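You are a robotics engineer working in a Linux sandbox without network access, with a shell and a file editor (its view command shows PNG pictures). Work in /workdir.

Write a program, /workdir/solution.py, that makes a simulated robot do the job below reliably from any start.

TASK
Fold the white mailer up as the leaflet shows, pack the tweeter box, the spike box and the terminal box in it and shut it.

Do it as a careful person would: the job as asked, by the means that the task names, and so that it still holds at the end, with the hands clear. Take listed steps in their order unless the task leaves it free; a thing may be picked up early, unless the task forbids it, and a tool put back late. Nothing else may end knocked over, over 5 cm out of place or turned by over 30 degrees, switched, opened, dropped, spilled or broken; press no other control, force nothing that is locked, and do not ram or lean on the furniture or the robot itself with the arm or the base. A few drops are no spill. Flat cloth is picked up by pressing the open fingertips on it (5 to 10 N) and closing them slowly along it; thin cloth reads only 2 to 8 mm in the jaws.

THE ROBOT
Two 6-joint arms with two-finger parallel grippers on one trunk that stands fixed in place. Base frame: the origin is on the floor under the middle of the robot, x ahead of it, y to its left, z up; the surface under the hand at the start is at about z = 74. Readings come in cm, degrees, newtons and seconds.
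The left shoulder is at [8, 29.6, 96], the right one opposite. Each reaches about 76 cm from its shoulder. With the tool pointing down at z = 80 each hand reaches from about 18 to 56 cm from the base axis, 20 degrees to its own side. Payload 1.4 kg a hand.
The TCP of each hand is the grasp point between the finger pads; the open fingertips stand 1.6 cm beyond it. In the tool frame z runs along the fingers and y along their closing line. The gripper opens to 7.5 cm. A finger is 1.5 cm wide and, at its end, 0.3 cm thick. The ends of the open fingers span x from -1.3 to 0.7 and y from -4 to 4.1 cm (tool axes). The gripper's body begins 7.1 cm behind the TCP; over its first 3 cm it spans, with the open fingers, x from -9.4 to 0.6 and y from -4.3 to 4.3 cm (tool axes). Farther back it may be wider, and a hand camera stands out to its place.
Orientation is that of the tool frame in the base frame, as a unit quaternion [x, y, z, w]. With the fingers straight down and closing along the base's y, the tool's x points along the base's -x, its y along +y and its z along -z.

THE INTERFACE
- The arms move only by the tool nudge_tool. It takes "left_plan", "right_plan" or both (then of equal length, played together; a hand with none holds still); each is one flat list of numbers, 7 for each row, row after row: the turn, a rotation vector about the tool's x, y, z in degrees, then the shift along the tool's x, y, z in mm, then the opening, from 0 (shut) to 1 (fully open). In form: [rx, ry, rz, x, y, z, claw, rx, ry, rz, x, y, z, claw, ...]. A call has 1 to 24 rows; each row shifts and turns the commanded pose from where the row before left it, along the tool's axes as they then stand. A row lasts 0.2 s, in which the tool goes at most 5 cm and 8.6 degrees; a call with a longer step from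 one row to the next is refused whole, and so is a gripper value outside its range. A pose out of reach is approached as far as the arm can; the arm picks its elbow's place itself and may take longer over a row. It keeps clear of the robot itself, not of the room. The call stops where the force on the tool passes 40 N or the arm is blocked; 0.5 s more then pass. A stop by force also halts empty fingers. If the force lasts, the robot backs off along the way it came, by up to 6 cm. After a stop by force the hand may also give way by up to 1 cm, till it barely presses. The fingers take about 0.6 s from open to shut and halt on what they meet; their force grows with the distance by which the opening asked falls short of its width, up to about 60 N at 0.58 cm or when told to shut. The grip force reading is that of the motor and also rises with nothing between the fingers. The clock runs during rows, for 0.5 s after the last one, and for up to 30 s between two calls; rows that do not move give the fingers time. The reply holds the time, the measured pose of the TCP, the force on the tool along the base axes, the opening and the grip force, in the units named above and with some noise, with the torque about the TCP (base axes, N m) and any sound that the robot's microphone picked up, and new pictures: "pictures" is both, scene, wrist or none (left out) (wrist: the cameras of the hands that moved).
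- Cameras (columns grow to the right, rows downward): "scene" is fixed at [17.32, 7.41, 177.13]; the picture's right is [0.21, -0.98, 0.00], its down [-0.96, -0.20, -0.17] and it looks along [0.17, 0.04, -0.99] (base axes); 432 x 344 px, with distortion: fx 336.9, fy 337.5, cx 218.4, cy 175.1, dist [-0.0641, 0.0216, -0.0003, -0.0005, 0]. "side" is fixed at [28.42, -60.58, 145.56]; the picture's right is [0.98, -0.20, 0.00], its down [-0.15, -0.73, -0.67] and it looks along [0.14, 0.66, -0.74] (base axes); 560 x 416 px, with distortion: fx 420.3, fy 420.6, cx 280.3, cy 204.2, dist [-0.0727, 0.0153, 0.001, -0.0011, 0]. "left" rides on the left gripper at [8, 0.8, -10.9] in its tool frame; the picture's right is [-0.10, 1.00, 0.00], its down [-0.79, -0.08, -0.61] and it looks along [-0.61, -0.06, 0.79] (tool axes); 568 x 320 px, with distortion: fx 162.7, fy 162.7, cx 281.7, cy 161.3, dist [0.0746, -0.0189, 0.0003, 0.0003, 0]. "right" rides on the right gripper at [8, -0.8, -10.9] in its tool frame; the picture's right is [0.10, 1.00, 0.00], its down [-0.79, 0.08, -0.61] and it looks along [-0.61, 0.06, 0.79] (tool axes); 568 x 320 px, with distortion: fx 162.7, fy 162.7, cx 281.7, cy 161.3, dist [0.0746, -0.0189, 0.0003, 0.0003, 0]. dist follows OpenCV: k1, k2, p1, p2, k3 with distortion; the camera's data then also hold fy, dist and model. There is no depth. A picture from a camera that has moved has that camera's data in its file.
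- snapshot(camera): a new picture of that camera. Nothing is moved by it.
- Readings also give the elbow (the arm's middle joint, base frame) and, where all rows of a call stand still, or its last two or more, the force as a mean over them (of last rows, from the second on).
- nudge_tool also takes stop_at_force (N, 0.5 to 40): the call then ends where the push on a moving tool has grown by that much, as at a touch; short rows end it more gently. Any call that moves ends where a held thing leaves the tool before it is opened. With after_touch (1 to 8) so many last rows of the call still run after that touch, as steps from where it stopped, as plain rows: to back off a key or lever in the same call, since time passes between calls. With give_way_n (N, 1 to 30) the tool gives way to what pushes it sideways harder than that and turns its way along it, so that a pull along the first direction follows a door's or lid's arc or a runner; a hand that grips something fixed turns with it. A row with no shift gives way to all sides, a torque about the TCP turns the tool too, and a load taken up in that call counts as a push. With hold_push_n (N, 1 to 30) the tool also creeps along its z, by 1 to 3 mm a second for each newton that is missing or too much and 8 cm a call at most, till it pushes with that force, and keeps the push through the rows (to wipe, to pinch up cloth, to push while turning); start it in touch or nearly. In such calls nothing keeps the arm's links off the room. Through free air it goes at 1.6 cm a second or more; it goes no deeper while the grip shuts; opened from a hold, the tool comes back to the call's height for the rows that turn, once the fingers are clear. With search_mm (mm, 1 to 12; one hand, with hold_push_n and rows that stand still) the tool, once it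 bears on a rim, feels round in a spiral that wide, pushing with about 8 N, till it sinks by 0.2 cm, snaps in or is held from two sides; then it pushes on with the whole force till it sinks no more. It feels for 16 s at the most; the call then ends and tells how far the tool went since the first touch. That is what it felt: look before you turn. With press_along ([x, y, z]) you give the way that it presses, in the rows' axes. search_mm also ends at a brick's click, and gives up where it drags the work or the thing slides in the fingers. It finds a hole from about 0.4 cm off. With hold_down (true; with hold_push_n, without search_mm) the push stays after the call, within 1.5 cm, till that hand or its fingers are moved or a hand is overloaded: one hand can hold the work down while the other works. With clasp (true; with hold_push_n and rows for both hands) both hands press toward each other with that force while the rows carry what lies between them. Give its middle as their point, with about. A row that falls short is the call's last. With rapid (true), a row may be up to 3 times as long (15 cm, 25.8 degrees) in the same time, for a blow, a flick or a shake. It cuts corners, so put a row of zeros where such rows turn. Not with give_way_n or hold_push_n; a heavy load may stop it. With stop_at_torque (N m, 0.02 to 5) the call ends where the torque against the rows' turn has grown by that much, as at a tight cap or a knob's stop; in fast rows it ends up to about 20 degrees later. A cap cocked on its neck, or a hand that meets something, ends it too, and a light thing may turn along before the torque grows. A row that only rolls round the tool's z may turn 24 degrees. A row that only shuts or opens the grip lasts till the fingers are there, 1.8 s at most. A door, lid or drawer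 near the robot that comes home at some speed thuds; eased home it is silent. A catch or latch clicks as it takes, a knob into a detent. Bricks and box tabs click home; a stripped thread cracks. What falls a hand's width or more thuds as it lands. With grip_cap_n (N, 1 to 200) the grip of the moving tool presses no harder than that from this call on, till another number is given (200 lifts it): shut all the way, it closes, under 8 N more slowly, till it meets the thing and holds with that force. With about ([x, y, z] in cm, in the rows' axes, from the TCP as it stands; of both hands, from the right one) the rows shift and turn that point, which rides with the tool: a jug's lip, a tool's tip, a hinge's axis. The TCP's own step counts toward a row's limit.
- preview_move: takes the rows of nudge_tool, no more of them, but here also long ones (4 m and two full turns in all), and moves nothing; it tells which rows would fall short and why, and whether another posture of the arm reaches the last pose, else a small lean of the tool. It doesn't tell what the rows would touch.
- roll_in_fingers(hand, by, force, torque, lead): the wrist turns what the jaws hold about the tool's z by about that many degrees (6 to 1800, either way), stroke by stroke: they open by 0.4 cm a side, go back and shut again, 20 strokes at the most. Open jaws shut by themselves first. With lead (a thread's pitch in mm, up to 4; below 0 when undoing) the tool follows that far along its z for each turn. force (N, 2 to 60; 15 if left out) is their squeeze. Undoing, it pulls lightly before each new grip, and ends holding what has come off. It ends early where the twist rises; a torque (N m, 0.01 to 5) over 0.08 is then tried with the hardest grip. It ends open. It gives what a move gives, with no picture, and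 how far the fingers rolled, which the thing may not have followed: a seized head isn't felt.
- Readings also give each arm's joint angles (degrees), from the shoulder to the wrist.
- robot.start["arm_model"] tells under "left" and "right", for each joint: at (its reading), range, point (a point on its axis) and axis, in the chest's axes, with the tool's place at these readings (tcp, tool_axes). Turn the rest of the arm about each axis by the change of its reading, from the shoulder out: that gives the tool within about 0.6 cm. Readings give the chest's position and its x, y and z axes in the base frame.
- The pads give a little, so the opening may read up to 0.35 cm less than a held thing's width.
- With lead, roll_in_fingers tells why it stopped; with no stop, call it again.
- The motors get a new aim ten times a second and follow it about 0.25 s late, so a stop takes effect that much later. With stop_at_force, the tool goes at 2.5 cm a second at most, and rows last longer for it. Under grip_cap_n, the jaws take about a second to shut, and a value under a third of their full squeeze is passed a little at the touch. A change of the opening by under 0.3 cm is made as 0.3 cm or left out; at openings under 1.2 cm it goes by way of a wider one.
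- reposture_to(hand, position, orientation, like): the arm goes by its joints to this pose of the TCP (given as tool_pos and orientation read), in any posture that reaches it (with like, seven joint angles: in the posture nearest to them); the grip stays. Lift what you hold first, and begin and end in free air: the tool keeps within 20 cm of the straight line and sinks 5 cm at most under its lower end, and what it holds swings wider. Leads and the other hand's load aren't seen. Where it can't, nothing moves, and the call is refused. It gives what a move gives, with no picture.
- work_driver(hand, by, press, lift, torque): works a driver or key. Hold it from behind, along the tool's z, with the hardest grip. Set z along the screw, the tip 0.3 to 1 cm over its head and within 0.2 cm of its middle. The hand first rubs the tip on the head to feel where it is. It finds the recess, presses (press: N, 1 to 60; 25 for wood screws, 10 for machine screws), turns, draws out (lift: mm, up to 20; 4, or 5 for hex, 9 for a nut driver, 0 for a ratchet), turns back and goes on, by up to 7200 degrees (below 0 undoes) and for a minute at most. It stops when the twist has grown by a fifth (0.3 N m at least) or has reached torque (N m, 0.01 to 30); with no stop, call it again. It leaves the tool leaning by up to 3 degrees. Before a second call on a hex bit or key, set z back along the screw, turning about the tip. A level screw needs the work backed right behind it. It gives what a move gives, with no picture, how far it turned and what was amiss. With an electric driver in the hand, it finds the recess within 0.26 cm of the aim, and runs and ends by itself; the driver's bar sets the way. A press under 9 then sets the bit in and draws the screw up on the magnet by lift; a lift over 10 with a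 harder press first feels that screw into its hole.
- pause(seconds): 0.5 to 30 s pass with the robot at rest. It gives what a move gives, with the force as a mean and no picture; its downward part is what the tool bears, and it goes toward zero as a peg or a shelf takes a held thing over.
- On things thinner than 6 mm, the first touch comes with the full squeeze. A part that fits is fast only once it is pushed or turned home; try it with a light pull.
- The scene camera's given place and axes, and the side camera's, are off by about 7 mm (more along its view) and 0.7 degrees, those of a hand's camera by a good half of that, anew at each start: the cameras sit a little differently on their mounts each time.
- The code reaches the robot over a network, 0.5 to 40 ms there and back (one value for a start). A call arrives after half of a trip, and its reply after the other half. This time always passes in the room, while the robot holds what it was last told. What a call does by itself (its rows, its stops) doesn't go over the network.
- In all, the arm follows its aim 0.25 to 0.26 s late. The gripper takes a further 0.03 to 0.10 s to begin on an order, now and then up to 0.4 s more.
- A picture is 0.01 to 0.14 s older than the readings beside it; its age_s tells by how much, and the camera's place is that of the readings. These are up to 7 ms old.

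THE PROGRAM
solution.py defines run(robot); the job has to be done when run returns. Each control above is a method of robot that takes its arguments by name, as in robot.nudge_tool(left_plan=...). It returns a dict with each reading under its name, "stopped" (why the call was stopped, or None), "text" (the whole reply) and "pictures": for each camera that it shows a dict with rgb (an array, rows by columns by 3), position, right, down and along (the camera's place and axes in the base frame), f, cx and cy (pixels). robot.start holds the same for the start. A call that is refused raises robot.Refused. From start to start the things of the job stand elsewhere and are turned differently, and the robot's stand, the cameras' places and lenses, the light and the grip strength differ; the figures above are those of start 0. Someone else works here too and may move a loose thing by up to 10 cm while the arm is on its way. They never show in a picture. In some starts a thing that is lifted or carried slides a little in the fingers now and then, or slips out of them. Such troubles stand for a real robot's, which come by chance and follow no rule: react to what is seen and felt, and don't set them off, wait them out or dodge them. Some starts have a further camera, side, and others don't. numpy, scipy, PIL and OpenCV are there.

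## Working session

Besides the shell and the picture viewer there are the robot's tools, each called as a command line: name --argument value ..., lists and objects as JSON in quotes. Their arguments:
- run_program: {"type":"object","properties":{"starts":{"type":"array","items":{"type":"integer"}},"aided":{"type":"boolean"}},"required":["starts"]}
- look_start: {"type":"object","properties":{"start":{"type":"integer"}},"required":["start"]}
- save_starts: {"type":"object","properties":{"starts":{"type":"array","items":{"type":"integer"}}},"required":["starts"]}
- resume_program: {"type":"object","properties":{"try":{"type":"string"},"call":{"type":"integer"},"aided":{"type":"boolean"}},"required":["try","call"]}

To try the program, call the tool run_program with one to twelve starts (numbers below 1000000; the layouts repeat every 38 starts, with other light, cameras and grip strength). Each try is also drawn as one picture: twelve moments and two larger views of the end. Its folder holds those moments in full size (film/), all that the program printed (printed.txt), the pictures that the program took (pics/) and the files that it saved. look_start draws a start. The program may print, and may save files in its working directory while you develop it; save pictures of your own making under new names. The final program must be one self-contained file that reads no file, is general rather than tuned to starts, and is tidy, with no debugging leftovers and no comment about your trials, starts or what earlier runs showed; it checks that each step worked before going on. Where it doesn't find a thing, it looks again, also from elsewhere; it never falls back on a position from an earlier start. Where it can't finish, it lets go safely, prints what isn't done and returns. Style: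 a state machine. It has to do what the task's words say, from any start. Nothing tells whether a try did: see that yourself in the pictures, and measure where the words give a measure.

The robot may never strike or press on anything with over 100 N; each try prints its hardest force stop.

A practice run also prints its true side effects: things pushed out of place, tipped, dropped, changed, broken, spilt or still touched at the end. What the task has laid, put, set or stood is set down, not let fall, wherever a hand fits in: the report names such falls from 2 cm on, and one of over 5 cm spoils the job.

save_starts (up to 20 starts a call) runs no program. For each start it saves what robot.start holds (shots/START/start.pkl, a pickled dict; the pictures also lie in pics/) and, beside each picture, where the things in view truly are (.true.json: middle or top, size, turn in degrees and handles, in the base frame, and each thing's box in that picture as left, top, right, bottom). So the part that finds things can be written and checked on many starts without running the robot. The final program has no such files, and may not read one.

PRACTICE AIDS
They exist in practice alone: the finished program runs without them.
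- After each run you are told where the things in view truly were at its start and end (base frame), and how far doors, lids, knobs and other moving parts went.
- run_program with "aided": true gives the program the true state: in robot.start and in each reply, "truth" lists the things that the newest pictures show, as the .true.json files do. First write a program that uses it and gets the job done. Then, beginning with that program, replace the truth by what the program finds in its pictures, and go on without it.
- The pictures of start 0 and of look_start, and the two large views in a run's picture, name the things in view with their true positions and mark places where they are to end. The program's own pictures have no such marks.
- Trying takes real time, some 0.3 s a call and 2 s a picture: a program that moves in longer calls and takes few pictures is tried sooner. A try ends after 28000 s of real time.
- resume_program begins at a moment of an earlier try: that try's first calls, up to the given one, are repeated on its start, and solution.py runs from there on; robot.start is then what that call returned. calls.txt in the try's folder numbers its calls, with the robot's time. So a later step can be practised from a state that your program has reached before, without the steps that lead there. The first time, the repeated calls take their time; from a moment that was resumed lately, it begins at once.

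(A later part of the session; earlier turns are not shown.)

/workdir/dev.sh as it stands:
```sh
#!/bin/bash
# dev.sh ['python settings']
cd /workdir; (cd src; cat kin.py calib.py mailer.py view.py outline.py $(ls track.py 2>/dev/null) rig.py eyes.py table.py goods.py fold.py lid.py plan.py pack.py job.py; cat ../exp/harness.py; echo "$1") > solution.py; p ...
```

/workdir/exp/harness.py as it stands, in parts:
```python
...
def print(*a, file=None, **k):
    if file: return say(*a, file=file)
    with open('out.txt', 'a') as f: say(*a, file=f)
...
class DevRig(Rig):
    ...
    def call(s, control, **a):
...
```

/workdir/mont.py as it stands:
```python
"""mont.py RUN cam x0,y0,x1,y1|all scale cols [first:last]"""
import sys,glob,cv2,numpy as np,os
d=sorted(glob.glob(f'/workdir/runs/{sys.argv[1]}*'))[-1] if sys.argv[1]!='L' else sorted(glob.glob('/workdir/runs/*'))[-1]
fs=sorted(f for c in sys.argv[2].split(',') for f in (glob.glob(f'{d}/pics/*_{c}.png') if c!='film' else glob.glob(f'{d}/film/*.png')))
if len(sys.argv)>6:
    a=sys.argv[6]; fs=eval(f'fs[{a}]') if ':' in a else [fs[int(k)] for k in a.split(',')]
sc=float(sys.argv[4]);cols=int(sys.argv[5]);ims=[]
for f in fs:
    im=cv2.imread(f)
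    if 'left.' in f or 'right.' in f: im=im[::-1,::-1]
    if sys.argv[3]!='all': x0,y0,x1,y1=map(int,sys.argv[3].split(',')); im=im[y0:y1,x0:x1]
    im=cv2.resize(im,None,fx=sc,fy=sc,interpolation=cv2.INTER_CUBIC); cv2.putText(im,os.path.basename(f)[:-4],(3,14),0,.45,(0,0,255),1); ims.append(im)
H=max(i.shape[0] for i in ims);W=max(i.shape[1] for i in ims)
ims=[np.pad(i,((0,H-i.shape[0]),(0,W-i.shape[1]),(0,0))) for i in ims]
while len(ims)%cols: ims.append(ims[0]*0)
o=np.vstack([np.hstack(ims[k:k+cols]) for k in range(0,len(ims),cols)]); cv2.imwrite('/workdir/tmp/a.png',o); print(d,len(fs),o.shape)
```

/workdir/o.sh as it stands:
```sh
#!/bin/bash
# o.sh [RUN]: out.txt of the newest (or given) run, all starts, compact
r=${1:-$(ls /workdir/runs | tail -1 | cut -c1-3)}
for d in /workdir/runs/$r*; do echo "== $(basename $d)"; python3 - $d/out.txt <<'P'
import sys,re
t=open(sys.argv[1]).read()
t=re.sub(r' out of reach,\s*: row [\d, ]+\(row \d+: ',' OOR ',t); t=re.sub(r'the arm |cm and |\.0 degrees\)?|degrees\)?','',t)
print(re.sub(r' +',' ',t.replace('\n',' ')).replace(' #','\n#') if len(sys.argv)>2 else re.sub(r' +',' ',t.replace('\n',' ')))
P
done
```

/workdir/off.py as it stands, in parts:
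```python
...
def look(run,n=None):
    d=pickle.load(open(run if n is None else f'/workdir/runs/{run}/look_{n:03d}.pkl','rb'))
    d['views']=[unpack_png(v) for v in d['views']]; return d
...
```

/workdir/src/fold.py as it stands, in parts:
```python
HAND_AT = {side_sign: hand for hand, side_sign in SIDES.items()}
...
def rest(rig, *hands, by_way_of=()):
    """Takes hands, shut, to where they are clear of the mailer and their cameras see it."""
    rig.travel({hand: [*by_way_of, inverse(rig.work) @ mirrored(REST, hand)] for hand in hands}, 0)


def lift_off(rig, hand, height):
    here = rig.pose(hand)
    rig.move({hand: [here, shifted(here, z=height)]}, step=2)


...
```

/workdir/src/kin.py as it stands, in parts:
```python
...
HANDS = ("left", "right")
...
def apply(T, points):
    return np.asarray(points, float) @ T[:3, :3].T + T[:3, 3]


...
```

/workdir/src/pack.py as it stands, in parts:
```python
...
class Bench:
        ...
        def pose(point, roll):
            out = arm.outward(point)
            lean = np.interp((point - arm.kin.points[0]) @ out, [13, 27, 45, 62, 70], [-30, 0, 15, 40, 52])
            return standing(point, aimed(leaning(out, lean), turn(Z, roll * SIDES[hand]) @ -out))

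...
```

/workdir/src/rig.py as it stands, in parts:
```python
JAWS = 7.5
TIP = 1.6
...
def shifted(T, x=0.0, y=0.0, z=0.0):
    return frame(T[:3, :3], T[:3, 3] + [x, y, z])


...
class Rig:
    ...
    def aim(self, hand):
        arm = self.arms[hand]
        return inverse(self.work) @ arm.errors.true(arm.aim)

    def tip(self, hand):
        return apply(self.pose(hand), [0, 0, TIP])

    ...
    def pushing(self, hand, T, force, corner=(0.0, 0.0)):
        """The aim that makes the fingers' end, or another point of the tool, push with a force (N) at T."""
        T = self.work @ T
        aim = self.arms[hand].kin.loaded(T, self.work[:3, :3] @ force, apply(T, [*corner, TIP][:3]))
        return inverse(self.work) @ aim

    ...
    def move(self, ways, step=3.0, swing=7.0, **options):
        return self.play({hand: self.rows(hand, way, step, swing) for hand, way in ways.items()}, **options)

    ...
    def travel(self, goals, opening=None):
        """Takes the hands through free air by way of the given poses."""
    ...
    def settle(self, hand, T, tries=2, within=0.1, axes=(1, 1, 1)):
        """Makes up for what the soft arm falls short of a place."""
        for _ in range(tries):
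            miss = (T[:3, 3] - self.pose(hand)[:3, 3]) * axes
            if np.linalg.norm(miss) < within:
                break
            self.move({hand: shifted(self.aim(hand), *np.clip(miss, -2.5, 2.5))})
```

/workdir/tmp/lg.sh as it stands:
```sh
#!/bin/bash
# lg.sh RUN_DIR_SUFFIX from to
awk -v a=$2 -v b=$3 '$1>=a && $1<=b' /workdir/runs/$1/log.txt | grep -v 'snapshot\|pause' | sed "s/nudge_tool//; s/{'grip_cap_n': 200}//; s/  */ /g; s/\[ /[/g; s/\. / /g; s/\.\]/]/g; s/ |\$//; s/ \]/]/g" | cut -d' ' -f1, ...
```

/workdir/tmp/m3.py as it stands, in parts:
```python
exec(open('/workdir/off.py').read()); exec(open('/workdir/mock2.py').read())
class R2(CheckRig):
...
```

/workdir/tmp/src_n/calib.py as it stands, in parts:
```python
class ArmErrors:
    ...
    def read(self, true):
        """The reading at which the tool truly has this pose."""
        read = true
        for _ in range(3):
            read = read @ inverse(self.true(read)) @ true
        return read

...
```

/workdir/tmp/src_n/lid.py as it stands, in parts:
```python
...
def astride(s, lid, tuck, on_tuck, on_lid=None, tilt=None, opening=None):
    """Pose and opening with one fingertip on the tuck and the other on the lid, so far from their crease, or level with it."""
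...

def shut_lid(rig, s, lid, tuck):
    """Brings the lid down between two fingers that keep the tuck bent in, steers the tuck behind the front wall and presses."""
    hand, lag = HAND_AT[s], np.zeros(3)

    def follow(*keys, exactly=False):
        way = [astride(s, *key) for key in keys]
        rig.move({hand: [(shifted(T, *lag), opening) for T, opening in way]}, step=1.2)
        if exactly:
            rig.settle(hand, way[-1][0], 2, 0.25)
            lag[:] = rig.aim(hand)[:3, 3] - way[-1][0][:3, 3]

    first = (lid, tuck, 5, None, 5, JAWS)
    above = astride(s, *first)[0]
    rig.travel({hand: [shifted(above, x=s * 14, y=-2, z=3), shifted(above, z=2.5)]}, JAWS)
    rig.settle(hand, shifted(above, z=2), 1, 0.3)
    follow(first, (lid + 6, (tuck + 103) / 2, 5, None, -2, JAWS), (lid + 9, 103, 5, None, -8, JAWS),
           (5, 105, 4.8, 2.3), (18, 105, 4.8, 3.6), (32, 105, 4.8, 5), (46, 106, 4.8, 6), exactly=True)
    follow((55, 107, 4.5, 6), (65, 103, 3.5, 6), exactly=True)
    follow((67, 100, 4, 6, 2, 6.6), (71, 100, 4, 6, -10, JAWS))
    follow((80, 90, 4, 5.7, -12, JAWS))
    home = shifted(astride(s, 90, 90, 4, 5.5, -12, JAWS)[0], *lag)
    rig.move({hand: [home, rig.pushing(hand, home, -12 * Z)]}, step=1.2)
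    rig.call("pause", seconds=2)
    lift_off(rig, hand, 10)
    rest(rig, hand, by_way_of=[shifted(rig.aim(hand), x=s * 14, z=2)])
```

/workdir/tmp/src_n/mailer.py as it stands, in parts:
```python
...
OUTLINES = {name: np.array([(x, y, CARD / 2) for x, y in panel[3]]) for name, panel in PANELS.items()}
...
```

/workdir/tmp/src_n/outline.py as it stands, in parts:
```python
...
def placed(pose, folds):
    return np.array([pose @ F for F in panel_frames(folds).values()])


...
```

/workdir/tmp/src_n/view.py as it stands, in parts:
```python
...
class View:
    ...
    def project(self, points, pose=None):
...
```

```bash
cd /workdir; tmp/lg.sh 089_start0 598 720 | cut -c1-170; python3 mont.py 089 side 200,60,460,300 1.2 6 -19:-1
```

```text
599 r [26.5 -2.2 21.5] z [-4 10] aim [26.6 -2.2 21.6] F [0 -2 -2] g 7.5 | ? ? ? ? Lwing=95 Rwing=95
602 r [23.7 1.3 23.2] z [-8 9] aim [23.7 1.4 23.4] F [-1 -3 -1] g 7.5 | ? ? tuck=55 ? Lwing=95 Rwing=95
605 r [19.9 4.5 24.7] z [-11 8] aim [20.1 4.6 24.7] F [1 -3 -1] g 7.5 | ? lid=-12 tuck=55 ? Lwing=95 Rwing=95
608 r [15.5 6.9 25.9] z [-15 7] aim [15.6 7.1 25.8] F [0 -2 -0] g 7.5 | ? lid=-12 tuck=55 ? Lwing=95 Rwing=95
611 r [4.8 9.4 25.8] z [-19 12] aim [5 9.4 25.5] F [2 -4 -2] g 7.5 | back=90 lid=-12 tuck=55 ? Lwing=95 Rwing=95
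614 r [1.1 9.3 25.3] z [-20 13] aim [1.4 9.4 25.3] F [2 -4 -2] g 7.5 | back=90 lid=-12 tuck=55 ? Lwing=95 Rwing=95
617 r [1.2 9.4 24.7] z [-20 13] aim [1.3 9.5 24.9] F [-2 2 1] g 7.5 | back=90 lid=-12 tuck=55 ? Lwing=95 Rwing=95
620 r [1.1 8.6 22.1] z [-20 10] aim [1.3 8.4 22.1] F [-2 3 1] g 7.5 | back=90 lid=-10 tuck=64 ? Lwing=95 Rwing=95
623 r [1.3 6.7 20.2] z [-22 7] aim [1.3 6.4 19.6] F [0 3 4] g 7.5 | back=90 lid=-3 tuck=84 ? Lwing=95 Rwing=95
626 r [1.1 5.1 18.8] z [-22 2] aim [1.3 4.8 17.6] F [-0 0 4] g 7.5 | back=90 lid=4 tuck=94 front=90 Lwing=95 Rwing=95
629 r [1 1.5 17] z [-18 -6] aim [1.2 1.9 16.3] F [2 -2 2] g 5.0 | back=91 lid=17 tuck=94 front=90 Lwing=95 Rwing=95
632 r [0.9 -0.7 14.8] z [-16 -9] aim [1.2 0 14.1] F [-2 3 3] g 5.7 | back=91 lid=31 tuck=93 front=90 Lwing=95 Rwing=95
635 r [1 -2 12.3] z [-15 -0] aim [1.2 -1.3 11.4] F [-1 -0 3] g 6.5 | back=91 lid=44 tuck=96 front=90 Lwing=95 Rwing=95
638 r [1.1 -1.9 12.1] z [-15 1] aim [1.2 -1.3 11.4] F [-1 0 3] g 6.9 | back=91 lid=44 tuck=98 front=90 Lwing=95 Rwing=95
641 r [1.1 -1.4 11.6] z [-15 0] aim [1.4 -0.8 10.7] F [0 -3 3] g 6.8 | back=91 lid=45 tuck=104 front=90 Lwing=95 Rwing=95
644 r [1.1 -1.3 11.3] z [-16 0] aim [1.4 -0.7 10.5] F [-0 -2 3] g 6.8 | back=91 lid=45 tuck=108 front=90 Lwing=95 Rwing=95
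647 r [1 -1.5 9.9] z [-16 9] aim [1.4 -1.5 8.6] F [-1 -0 6] g 6.6 | back=91 lid=55 tuck=114 front=90 Lwing=95 Rwing=95
650 r [1 -1.1 10.1] z [-16 10] aim [1.4 -1.5 8.6] F [-0 0 2] g 6.5 | back=91 lid=52 tuck=117 front=90 Lwing=91 Rwing=91 M(-0.1 0.3 0)
653 r [0.8 -1.3 9.8] z [-17 12] aim [1.6 -2.6 8] F [0 -0 6] g 6.5 | back=91 lid=54 tuck=116 front=90 Lwing=91 Rwing=91 M(-0.1 0.3 0)
656 r [0.8 -1.4 9.6] z [-17 13] aim [2 -3.3 7.7] F [-1 2 4] g 6.5 | back=91 lid=56 tuck=116 front=90 Lwing=91 Rwing=91 M(-0.1 0.3 0)
659 r [1 -1.7 10.4] z [-18 -4] aim [2 -4.1 8.4] F [1 0 6] g 6.9 | back=91 lid=55 tuck=104 front=91 Lwing=91 Rwing=91 M(-0.1 0.2 0)
662 r [0.9 -1.9 10.3] z [-18 -4] aim [2 -4.1 8.4] F [0 0 5] g 7.5 | back=91 lid=56 tuck=96 front=91 Lwing=91 Rwing=91 M(-0.1 0.2 0)
665 r [1 -2.3 9.7] z [-17 -6] aim [2 -4.6 7.7] F [1 -1 6] g 7.5 | back=91 lid=66 tuck=85 front=91 Lwing=91 Rwing=91 M(-0.1 0.2 0)
668 r [0.9 -2.6 8.1] z [-17 -6] aim [2.8 -5.4 4.6] F [-1 2 15] g 7.5 | back=91 lid=86 tuck=56 front=91 Lwing=91 Rwing=91 M(-0.1 0.2 0)
671 r [1 -2.6 8] z [-17 -6] aim [3.3 -5.6 3.6] F [-0 -1 17] g 7.5 | back=91 lid=86 tuck=54 front=91 Lwing=91 Rwing=91 M(-0.1 0.2 0)
675 r [0.9 -2.4 8.5] z [-17 -6] aim [1 -2.6 8] F [1 0 2] g 7.5 | back=91 lid=85 tuck=52 front=91 Lwing=91 Rwing=91 M(-0.1 0.2 0)
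678 r [1.2 -2.8 13.8] z [-16 -6] aim [1 -2.6 14] F [0 -0 -0] g 7.5 | back=91 lid=52 tuck=53 front=91 Lwing=91 Rwing=91 M(-0.1 0.2 0)
681 r [1.1 -2.5 18] z [-16 -6] aim [1 -2.6 18] F [1 -0 1] g 7.5 | back=91 lid=52 tuck=53 front=91 Lwing=91 Rwing=91 M(-0.1 0.2 0)
684 r [10.8 -1.9 19.8] z [-16 -6] aim [10.9 -2 19.5] F [-1 1 1] g 0.0 | back=91 lid=52 tuck=53 front=91 Lwing=91 Rwing=91 M(-0.1 0.2 0)
687 r [17 -2.8 20.1] z [-15 -3] aim [17.2 -2.8 20] F [-0 2 1] g 0.0 | ? lid=52 tuck=53 front=91 Lwing=91 Rwing=91 M(-0.1 0.2 0)
690 r [20.1 -3.4 20.1] z [-12 0] aim [20.2 -3.3 20] F [-0 0 0] g 0.0 | ? lid=52 tuck=53 ? Lwing=91 Rwing=91 M(-0.1 0.3 -0)
693 r [22.8 -4 19.9] z [-10 3] aim [22.8 -4 20] F [-0 1 0] g 0.0 | ? lid=52 tuck=53 ? Lwing=91 Rwing=91 M(-0.1 0.3 -0)
696 r [25.2 -4.8 19.9] z [-6 6] aim [25.2 -4.8 19.8] F [-0 2 1] g 0.0 | ? ? tuck=53 ? Lwing=91 Rwing=91 M(-0.1 0.3 -0)
699 r [27.3 -5.5 19.6] z [-2 9] aim [27.4 -5.5 19.6] F [-0 1 0] g 0.0 | ? ? ? ? Lwing=91 Rwing=91 M(-0.1 0.3 -0)
702 r [28.7 -5.9 19.4] z [0 10] aim [28.7 -5.9 19.4] F [0 1 0] g 0.0 | ? ? ? ? Lwing=91 Rwing=91 M(-0.1 0.3 -0)
/workdir/runs/089_start0 18 (864, 1872, 3)
```

View /workdir/tmp/a.png

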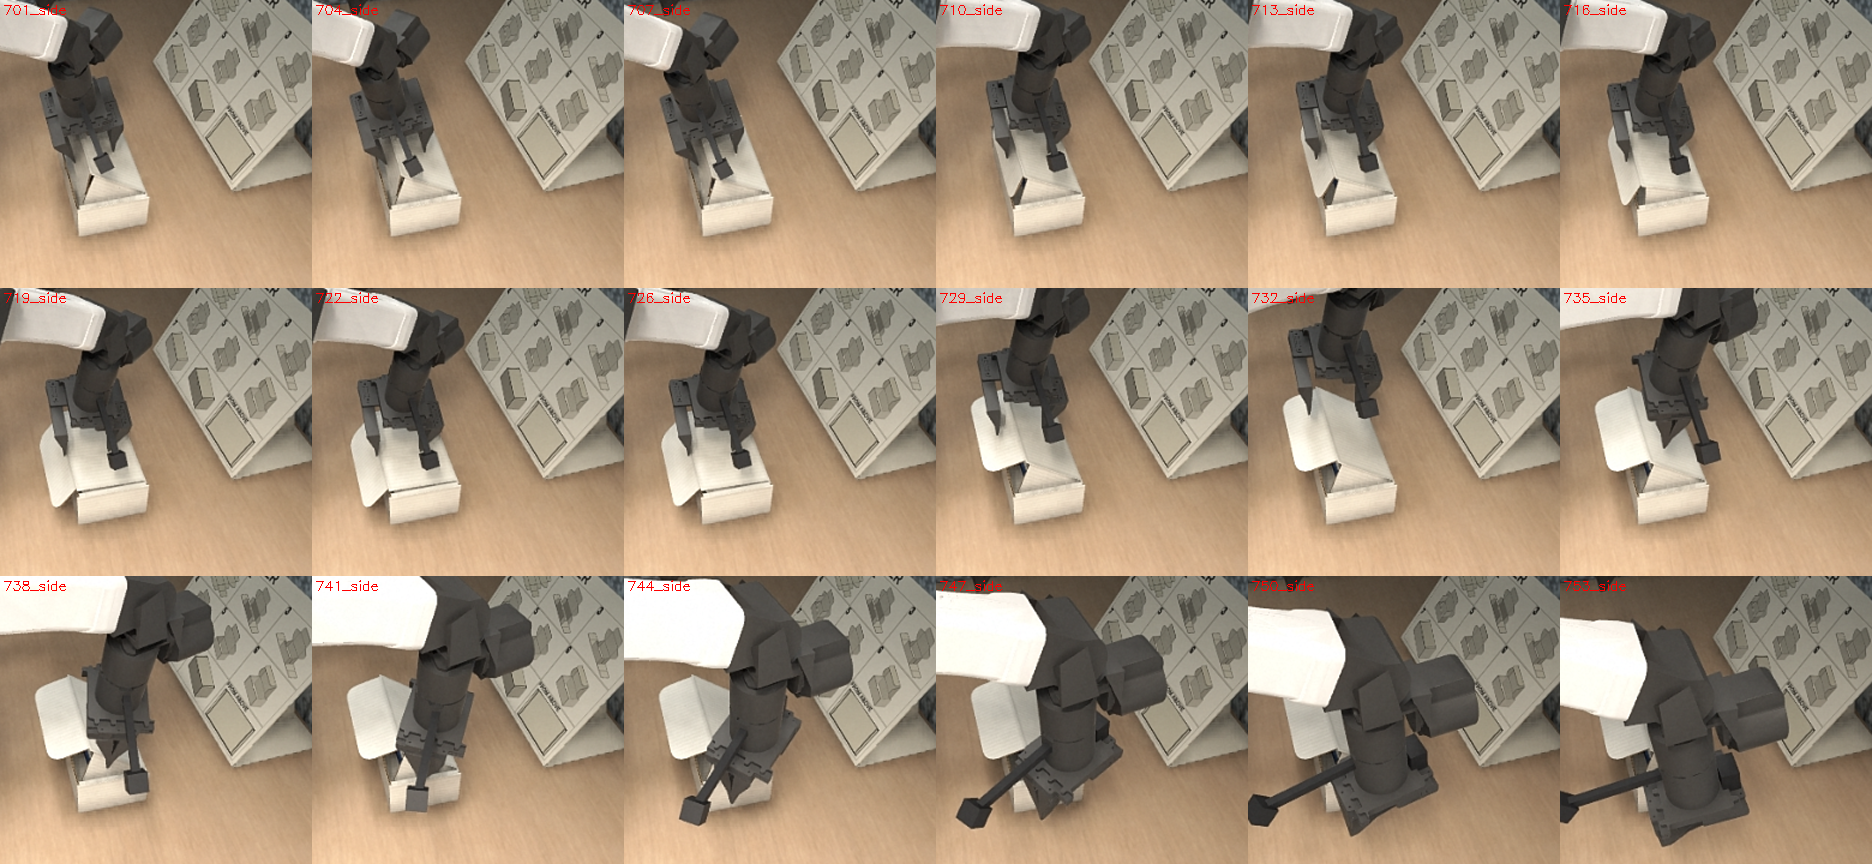

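```bash
cd /workdir; python3 - <<'E'
s=open('src/lid.py').read()
a=s.index('def shut_lid')
s=s[:a]+'''def shut_lid(rig, s, lid, tuck):
    """Brings the lid down between two fingers that keep the tuck bent in, steers the tuck behind the front wall and presses."""
    hand, lag = HAND_AT[s], np.zeros(3)

    def follow(*keys, press=0.0):
        way = [astride(s, *key) for key in keys]
        rig.move({hand: [(shifted(rig.pushing(hand, T, -press * (Z + 0.2 * Y)), *lag), opening) for T, opening in way]}, step=1.2)

    def felt_lid():
        tips = [apply(rig.pose(hand), [0.3, k * rig.arms[hand].opening / 2, TIP]) for k in (-1, 1)]
        _, y, z = max(tips, key=lambda tip: tip[1])
        return math.degrees(math.atan2(5.9 - y, z - 7.47))

    first, poised = (lid, tuck, 5, None, 5, JAWS), (46, 106, 4.6, 6)
    above = astride(s, *first)[0]
    rig.travel({hand: [shifted(above, x=s * 14, y=-2, z=3), shifted(above, z=2.5)]}, JAWS)
    rig.settle(hand, shifted(above, z=2), 1, 0.3)
    follow(first, (lid + 6, (tuck + 103) / 2, 5, None, -2, JAWS), (lid + 9, 103, 5, None, -8, JAWS),
           (5, 105, 4.8, 2.3), (18, 105, 4.8, 3.6), (32, 105, 4.7, 5), poised)
    rig.settle(hand, astride(s, *poised)[0], 2, 0.25)
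    lag = rig.aim(hand)[:3, 3] - astride(s, *poised)[0][:3, 3]
    follow((55, 107, 4.2, 6), (63, 105, 3.4, 6))
    for press in range(3, 19, 3):
        follow((70, 101, 2.8, 6), press=press)
        if felt_lid() > 66:
            break
    follow((71, 100, 4, 6, 2, 6.6), (74, 100, 4, 6, -10, JAWS), press=3)
    follow((82, 90, 4, 5.7, -12, JAWS), (90, 90, 4, 5.5, -12, JAWS), press=3)
    follow((90, 90, 4, 5.5, -12, JAWS), press=14)
    rig.call("pause", seconds=2)
    lift_off(rig, hand, 10)
    rest(rig, hand, by_way_of=[shifted(rig.aim(hand), x=s * 14, z=2)])
'''
open('src/lid.py','w').write(s)
E
./dev.sh "RESUME=('088_start0',598); WATCH=('lid','tuck','front','left wing','right wing'); WATCH_CAMS=('side',)
def MAIN(job): job.enter('shut',[])"
```

```text
(no output)
```

resume_program --try "088_start0" --call 598 --aided true

```text
start 0: the program ran to its end; ended at 786 s after 35 calls; force stops 0; side effects: none; picture: runs/090_start0/film.png
truly, at the start (base frame, cm): white mailer middle [26.9, 12.8, 74.1], turned -57.0 degrees; tweeter box middle [37.5, 42.6, 74.9], turned -129.0 degrees; white mailer inside top [27.3, 13.0, 74.3], turned -57.0 degrees; spike box middle [22.4, -27.4, 74.8], turned 129.0 degrees; terminal box middle [48.7, -8.6, 74.8], turned -101.0 degrees; white mailer right inner wall middle [39.0, -5.5, 74.1], turned to 0.0 degrees (shut 90.0, open 0.0); white mailer right wall top middle [36.9, -2.2, 74.1], turned to 0.0 degrees (shut 90.0, open 0.0); white mailer right front ear middle [26.1, -3.0, 74.1], turned to -0.0 degrees (shut 90.0, open 0.0); white mailer right outer wall middle [34.7, 1.1, 74.1], turned to -0.0 degrees (shut 90.0, open 0.0); white mailer left back ear middle [27.8, 28.5, 74.1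], turned to 0.0 degrees (shut 90.0, open 0.0); white mailer back wall middle [34.9, 18.0, 74.1], turned to -0.0 degrees (shut 90.0, open 0.0); white mailer left lid wing middle [36.2, 33.1, 74.1], turned to 0.0 degrees (shut 90.0, open 0.0); white mailer lid middle [42.8, 23.2, 74.1], turned to -0.0 degrees (shut 90.0, open 0.0); white mailer left outer wall middle [19.2, 24.4, 74.1], turned to -0.0 degrees (shut 90.0, open 0.0); white mailer right back ear middle [41.8, 7.4, 74.1], turned to 0.0 degrees (shut 90.0, open 0.0); white mailer left wall top middle [17.0, 27.8, 74.1], turned to 0.0 degrees (shut 90.0, open 0.0)
truly, at the end (base frame, cm): white mailer left wall top middle [41.0, 9.7, 81.5], turned to 77.1 degrees (shut 90.0, open 0.0); white mailer right wall top middle [41.5, -10.3, 81.5], turned to 78.4 degrees (shut 90.0, open 0.0); white mailer left outer wall middle [41.0, 10.0, 77.8], turned to 89.8 degrees (shut 90.0, open 0.0); white mailer right outer wall middle [41.6, -10.7, 77.8], turned to 89.7 degrees (shut 90.0, open 0.0); white mailer left inner wall middle [41.0, 9.3, 78.0], turned to 102.2 degrees (shut 90.0, open 0.0); white mailer right inner wall middle [41.5, -10.0, 78.0], turned to 100.9 degrees (shut 90.0, open 0.0); red plug middle [38.8, -50.6, 74.7], turned -90.0 degrees; white mailer lid middle [41.3, -0.3, 81.2], turned to 91.4 degrees (shut 90.0, open 0.0); red lead middle [26.4, -53.0, 74.3]; red plug middle [38.8, -55.4, 74.7], turned -90.0 degrees; white mailer front wall middle [35.3, -0.5, 77.8], turned to 89.4 degrees (shut 90.0, open 0.0); test amplifier middle [53.5, -55.5, 77.7], turned -90.0 degrees; mailer leaflet middle [72.9, 15.0, 87.3], turned -86.0 degrees
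truly, parts that move: white mailer right inner wall turns from 90 (shut) to 0 (open) degrees: 0 at the start, 0 to 100.9 on the way, 100.9 at the end; white mailer right wall top turns from 90 (shut) to 0 (open) degrees: 0 at the start, 0 to 79.3 on the way, 78.4 at the end; white mailer right front ear turns from 90 (shut) to 0 (open) degrees: -0 at the start, -0 to -0 on the way, -0 at the end; white mailer right outer wall turns from 90 (shut) to 0 (open) degrees: -0 at the start, -0 to 89.7 on the way, 89.7 at the end; white mailer left back ear turns from 90 (shut) to 0 (open) degrees: 0 at the start, 0 to 0 on the way, 0 at the end; white mailer back wall turns from 90 (shut) to 0 (open) degrees: -0 at the start, -0 to 91.1 on the way, 90.9 at the end; white mailer left lid wing turns from 90 (shut) to 0 (open) degrees: 0 at the start, 0 to 95.2 on the way, 95.1 at the end; white mailer lid turns from 90 (shut) to 0 (open) degrees: -0 at the start, -11.5 to 91.4 on the way, 91.4 at the end
DONE
```

```bash
cd /workdir; tmp/lg.sh 090_start0 598 720 | cut -c1-170; ./o.sh
```

```text
599 r [1 9.3 25.4] z [-21 13] aim [1.4 9.4 25.3] F [2 -3 -2] g 7.5 | lid=-12 tuck=55 ? Lwing=95 Rwing=95
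601 r [1.4 9.3 24.4] z [-20 12] aim [1.5 9.5 24.8] F [1 -2 -2] g 7.5 | lid=-12 tuck=55 ? Lwing=95 Rwing=95
603 r [1 -1.5 12.4] z [-16 -0] aim [1.2 -1.3 11.5] F [-0 1 2] g 6.5 | lid=40 tuck=103 front=90 Lwing=95 Rwing=95
605 r [1.1 -1.3 11.9] z [-16 -0] aim [1.4 -1 10.6] F [0 -3 6] g 6.5 | lid=41 tuck=106 front=90 Lwing=95 Rwing=95
607 r [1.1 -1.1 11.6] z [-16 0] aim [1.5 -1 10.1] F [1 -2 4] g 6.5 | lid=42 tuck=109 front=90 Lwing=95 Rwing=95
609 r [1 -1.4 10.1] z [-16 8] aim [1.5 -1.7 8.4] F [0 -1 6] g 6.4 | lid=53 tuck=115 front=90 Lwing=95 Rwing=95
611 r [1.1 -1.5 9.5] z [-15 10] aim [2.1 -3.2 6.6] F [2 -3 11] g 6.4 | lid=58 tuck=115 front=90 Lwing=95 Rwing=95
613 r [1 -1.9 8.9] z [-15 9] aim [2.8 -4.3 5.6] F [0 -1 2] g 6.3 | lid=71 tuck=106 front=90 Lwing=95 Rwing=95 M(-0.1 0.4 0)
615 l [-29.2 -4 19.4] z [0 10] aim [-29.2 -4 19.4] F [-0 -1 -0] g 0.0 | r [1.1 -2.3 7.9] z [-16 7] aim [2.8 -4.3 5.6] F [-1 2 7] g 6.3 | lid=80 tuck=99 front=90 Lwing=95 
617 r [1.2 -2.6 8.3] z [-16 -10] aim [1.9 -3.3 7.6] F [1 -3 3] g 7.5 | lid=90 tuck=90 front=89 Lwing=95 Rwing=95 M(-0.0 0.5 0)
619 r [0.9 -2.7 8.1] z [-16 -10] aim [1.9 -4 6.2] F [1 1 10] g 7.5 | lid=91 tuck=88 front=89 Lwing=95 Rwing=95 M(-0.0 0.5 0)
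621 r [1 -2.9 7.8] z [-15 -10] aim [3.3 -6.2 3.2] F [-0 1 20] g 7.5 | lid=91 tuck=88 front=89 Lwing=95 Rwing=95 M(-0.0 0.5 0)
624 r [1.3 -2.8 17.4] z [-15 -10] aim [1 -2.9 17.8] F [1 -1 -1] g 7.5 | lid=91 tuck=88 front=89 Lwing=95 Rwing=95 M(-0.0 0.5 0)
626 r [28.7 -5.7 19.7] z [-0 10] aim [28.7 -5.9 19.4] F [-0 2 1] g 0.0 | lid=91 ? ? Lwing=95 Rwing=95 M(-0.0 0.5 0)
628 reposture_to {'hand': 'right', 'position': [35.787489920528074, -29.585527810641068, 95.11919662363117], 'like': [0.1, 5.7, 0.0, 104.0, 59.2, 89.2, 3.6], 'orientation
== 090_start0
#598 shut >>613 row 2 (right): the held thing left the tool lid=91 tuck=88? moved (-0.0 0.5 0) DONE t=786 real 46 
```

```bash
cd /workdir; sed -i 's/follow((70, 101, 2.8, 6), press=press)/follow((72, 100, 2.6, 6), press=press)/; s/felt_lid() > 66/felt_lid() > 69/; s/follow((71, 100, 4, 6, 2, 6.6), (74, 100, 4, 6, -10, JAWS), press=3)/follow((73, 100, 4, 6, 2, 6.6), (76, 100, 4, 6, -10, JAWS), press=3)/' src/lid.py
for r in runs/079* runs/084* runs/088*; do echo -n "$(basename $r):$(ls $r/look_*.pkl 2>/dev/null | wc -l) "; done; echo
cat > tmp/v1.py <<'E'
exec(open('/workdir/off.py').read())
run=sys.argv[1]; fs=sorted(glob.glob(f'/workdir/runs/{run}/look_*.pkl'))
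if len(sys.argv)==2:
    for f in fs: d=look(f); print(f[-7:-4],d['state'],[v.camera for v in d['views']] if f==fs[0] else '',d['loose'])
    sys.exit()
rows=[]
for n in sys.argv[2:]:
    d=look(run,int(n)); ims=[]
    for v in d['views']:
        im=np.clip(v.rgb-4,0,255).astype(np.uint8)[...,::-1]
        P=np.vstack([apply(F,o) for F,o in zip(placed(d['M'],d['true']),OUTLINES.values())]); p=v.project(P)
        lo=np.clip(p.min(0)-15,0,v.size).astype(int); hi=np.clip(p.max(0)+15,0,v.size).astype(int)
        im=im[lo[1]:hi[1],lo[0]:hi[0]]
        if v.camera in HANDS: im=im[::-1,::-1]
        sc=min(450/im.shape[1],330/im.shape[0]); im=cv2.resize(im,None,fx=sc,fy=sc,interpolation=cv2.INTER_CUBIC)
        cv2.putText(im,f'{n} {v.camera} x{sc:.1f}',(3,14),0,.45,(0,0,255),1)
        ims.append(np.pad(im,((0,332-im.shape[0]),(0,452-im.shape[1]),(0,0))))
    rows.append(np.hstack(ims))
cv2.imwrite('/workdir/tmp/a.png',np.vstack(rows))
E
python3 tmp/v1.py 088_start0; python3 tmp/v1.py 088_start0 174 226 285 339
```

```text
079_start0:15 079_start21:20 079_start30:27 079_start33:17 084_start0:18 084_start2:6 084_start21:21 084_start23:8 084_start30:22 084_start33:16 084_start6:23 084_start9:20 088_start0:27 088_start2:5 088_start21:26 088_start23:28 088_start30:24 088_start33:24 088_start6:18 088_start9:25 
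058 survey ['scene', 'side', 'left', 'right'] {}
097 park  {}
133 park  {}
171 park  {}
186 turn_blank  {'pose': 6}
205 raise_front  {'front': 20}
223 raise_back  {'back': 10, 'lid': 5}
246 stand_back  {'back': 84, 'lid': -19}
266 stand_front  {'front': 85}
282 slide  {'pose': 6}
309 turn_ears  {'right front ear': 85, 'right back ear': 85}
336 turn_ears  {'left front ear': 85, 'left back ear': 85}
355 roll_side  {'right inner': 25}
374 roll_side  {'right outer': 90, 'right top': 90, 'right inner': 90}
391 roll_side  {'left inner': 25}
413 roll_side  {'left outer': 90, 'left top': 90, 'left inner': 90}
437 pack  {}
472 park  {}
501 pack  {}
527 pack  {}
554 pack  {}
568 bend_tuck  {'tuck': 57, 'lid': -19}
583 turn_wing  {'left wing': 95, 'lid': -14}
598 turn_wing  {'right wing': 95, 'lid': -14}
617 shut  {'lid': 90, 'tuck': 88}
634 shut  {'lid': 90, 'tuck': 88}
651 shut  {'lid': 90, 'tuck': 88}Traceback (most recent call last):
  File "/workdir/tmp/v1.py", line 8, in <module>
    d=look(run,int(n)); ims=[]
  File "<string>", line 29, in look
FileNotFoundError: [Errno 2] No such file or directory: '/workdir/runs/088_start0/look_174.pkl'
```

```bash
cd /workdir; python3 tmp/v1.py 088_start0 205 223 266 309
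```

```text
(no output)
```

View /workdir/tmp/a.png

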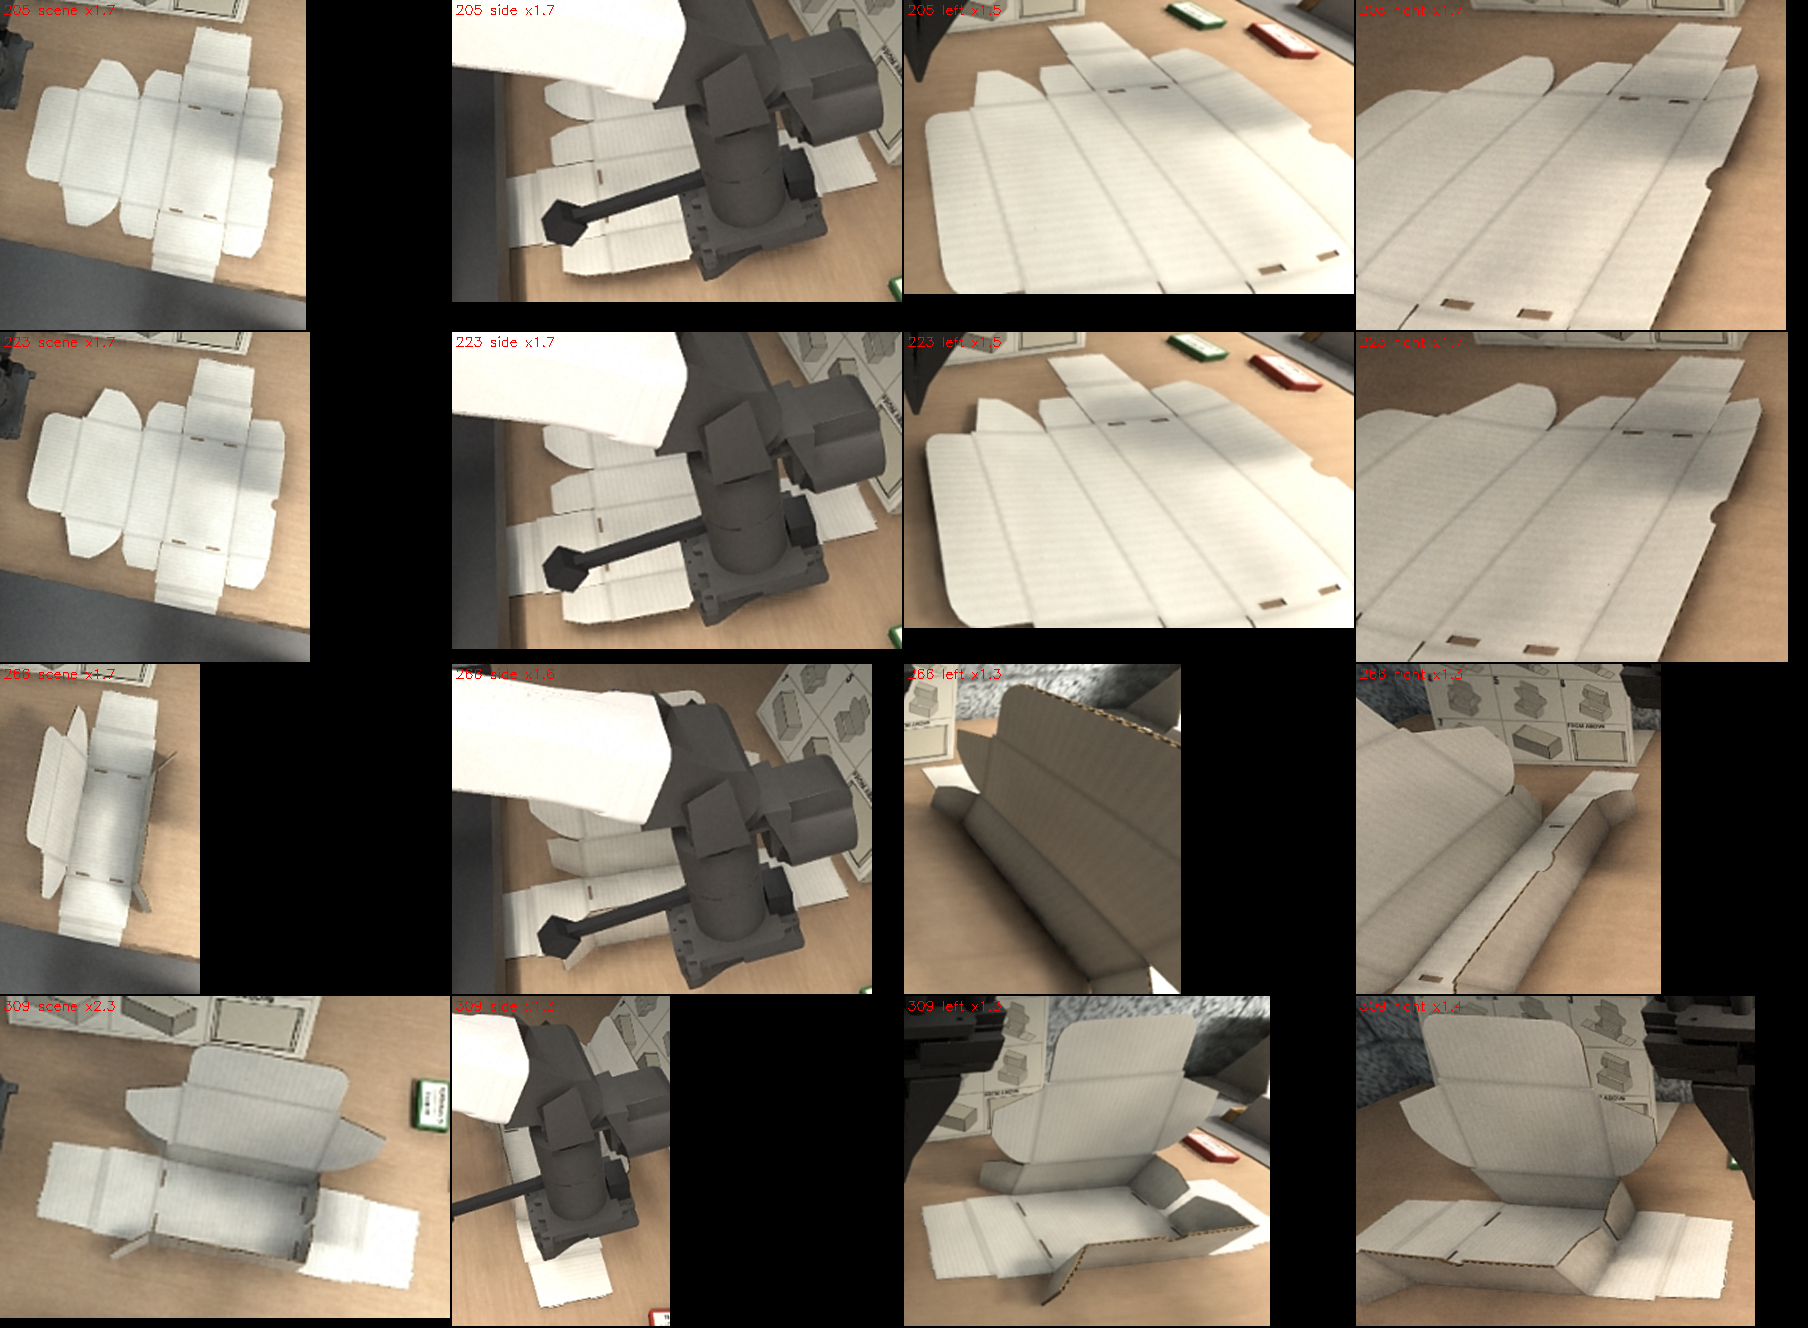

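```bash
cd /workdir; sed -i "s/for v in d\['views'\]:/for v in [v for v in d['views'] if v.camera!='side']:/" tmp/v1.py; python3 tmp/v1.py 088_start0 355 374 598 617; cp tmp/a.png tmp/b.png; ls runs/088_start9/look* | tail -1;  python3 tmp/v1.py 088_start9 $(ls runs/088_start9/look* | tail -1 | grep -o '[0-9]*.pkl' | cut -d. -f1); python3 -c "
import cv2,numpy as np; cv2.imwrite('tmp/a.png',cv2.resize(np.vstack([cv2.imread('tmp/b.png'),cv2.imread('tmp/a.png')]),None,fx=.9,fy=.9,interpolation=cv2.INTER_AREA))"
```

```text
runs/088_start9/look_611.pkl
```

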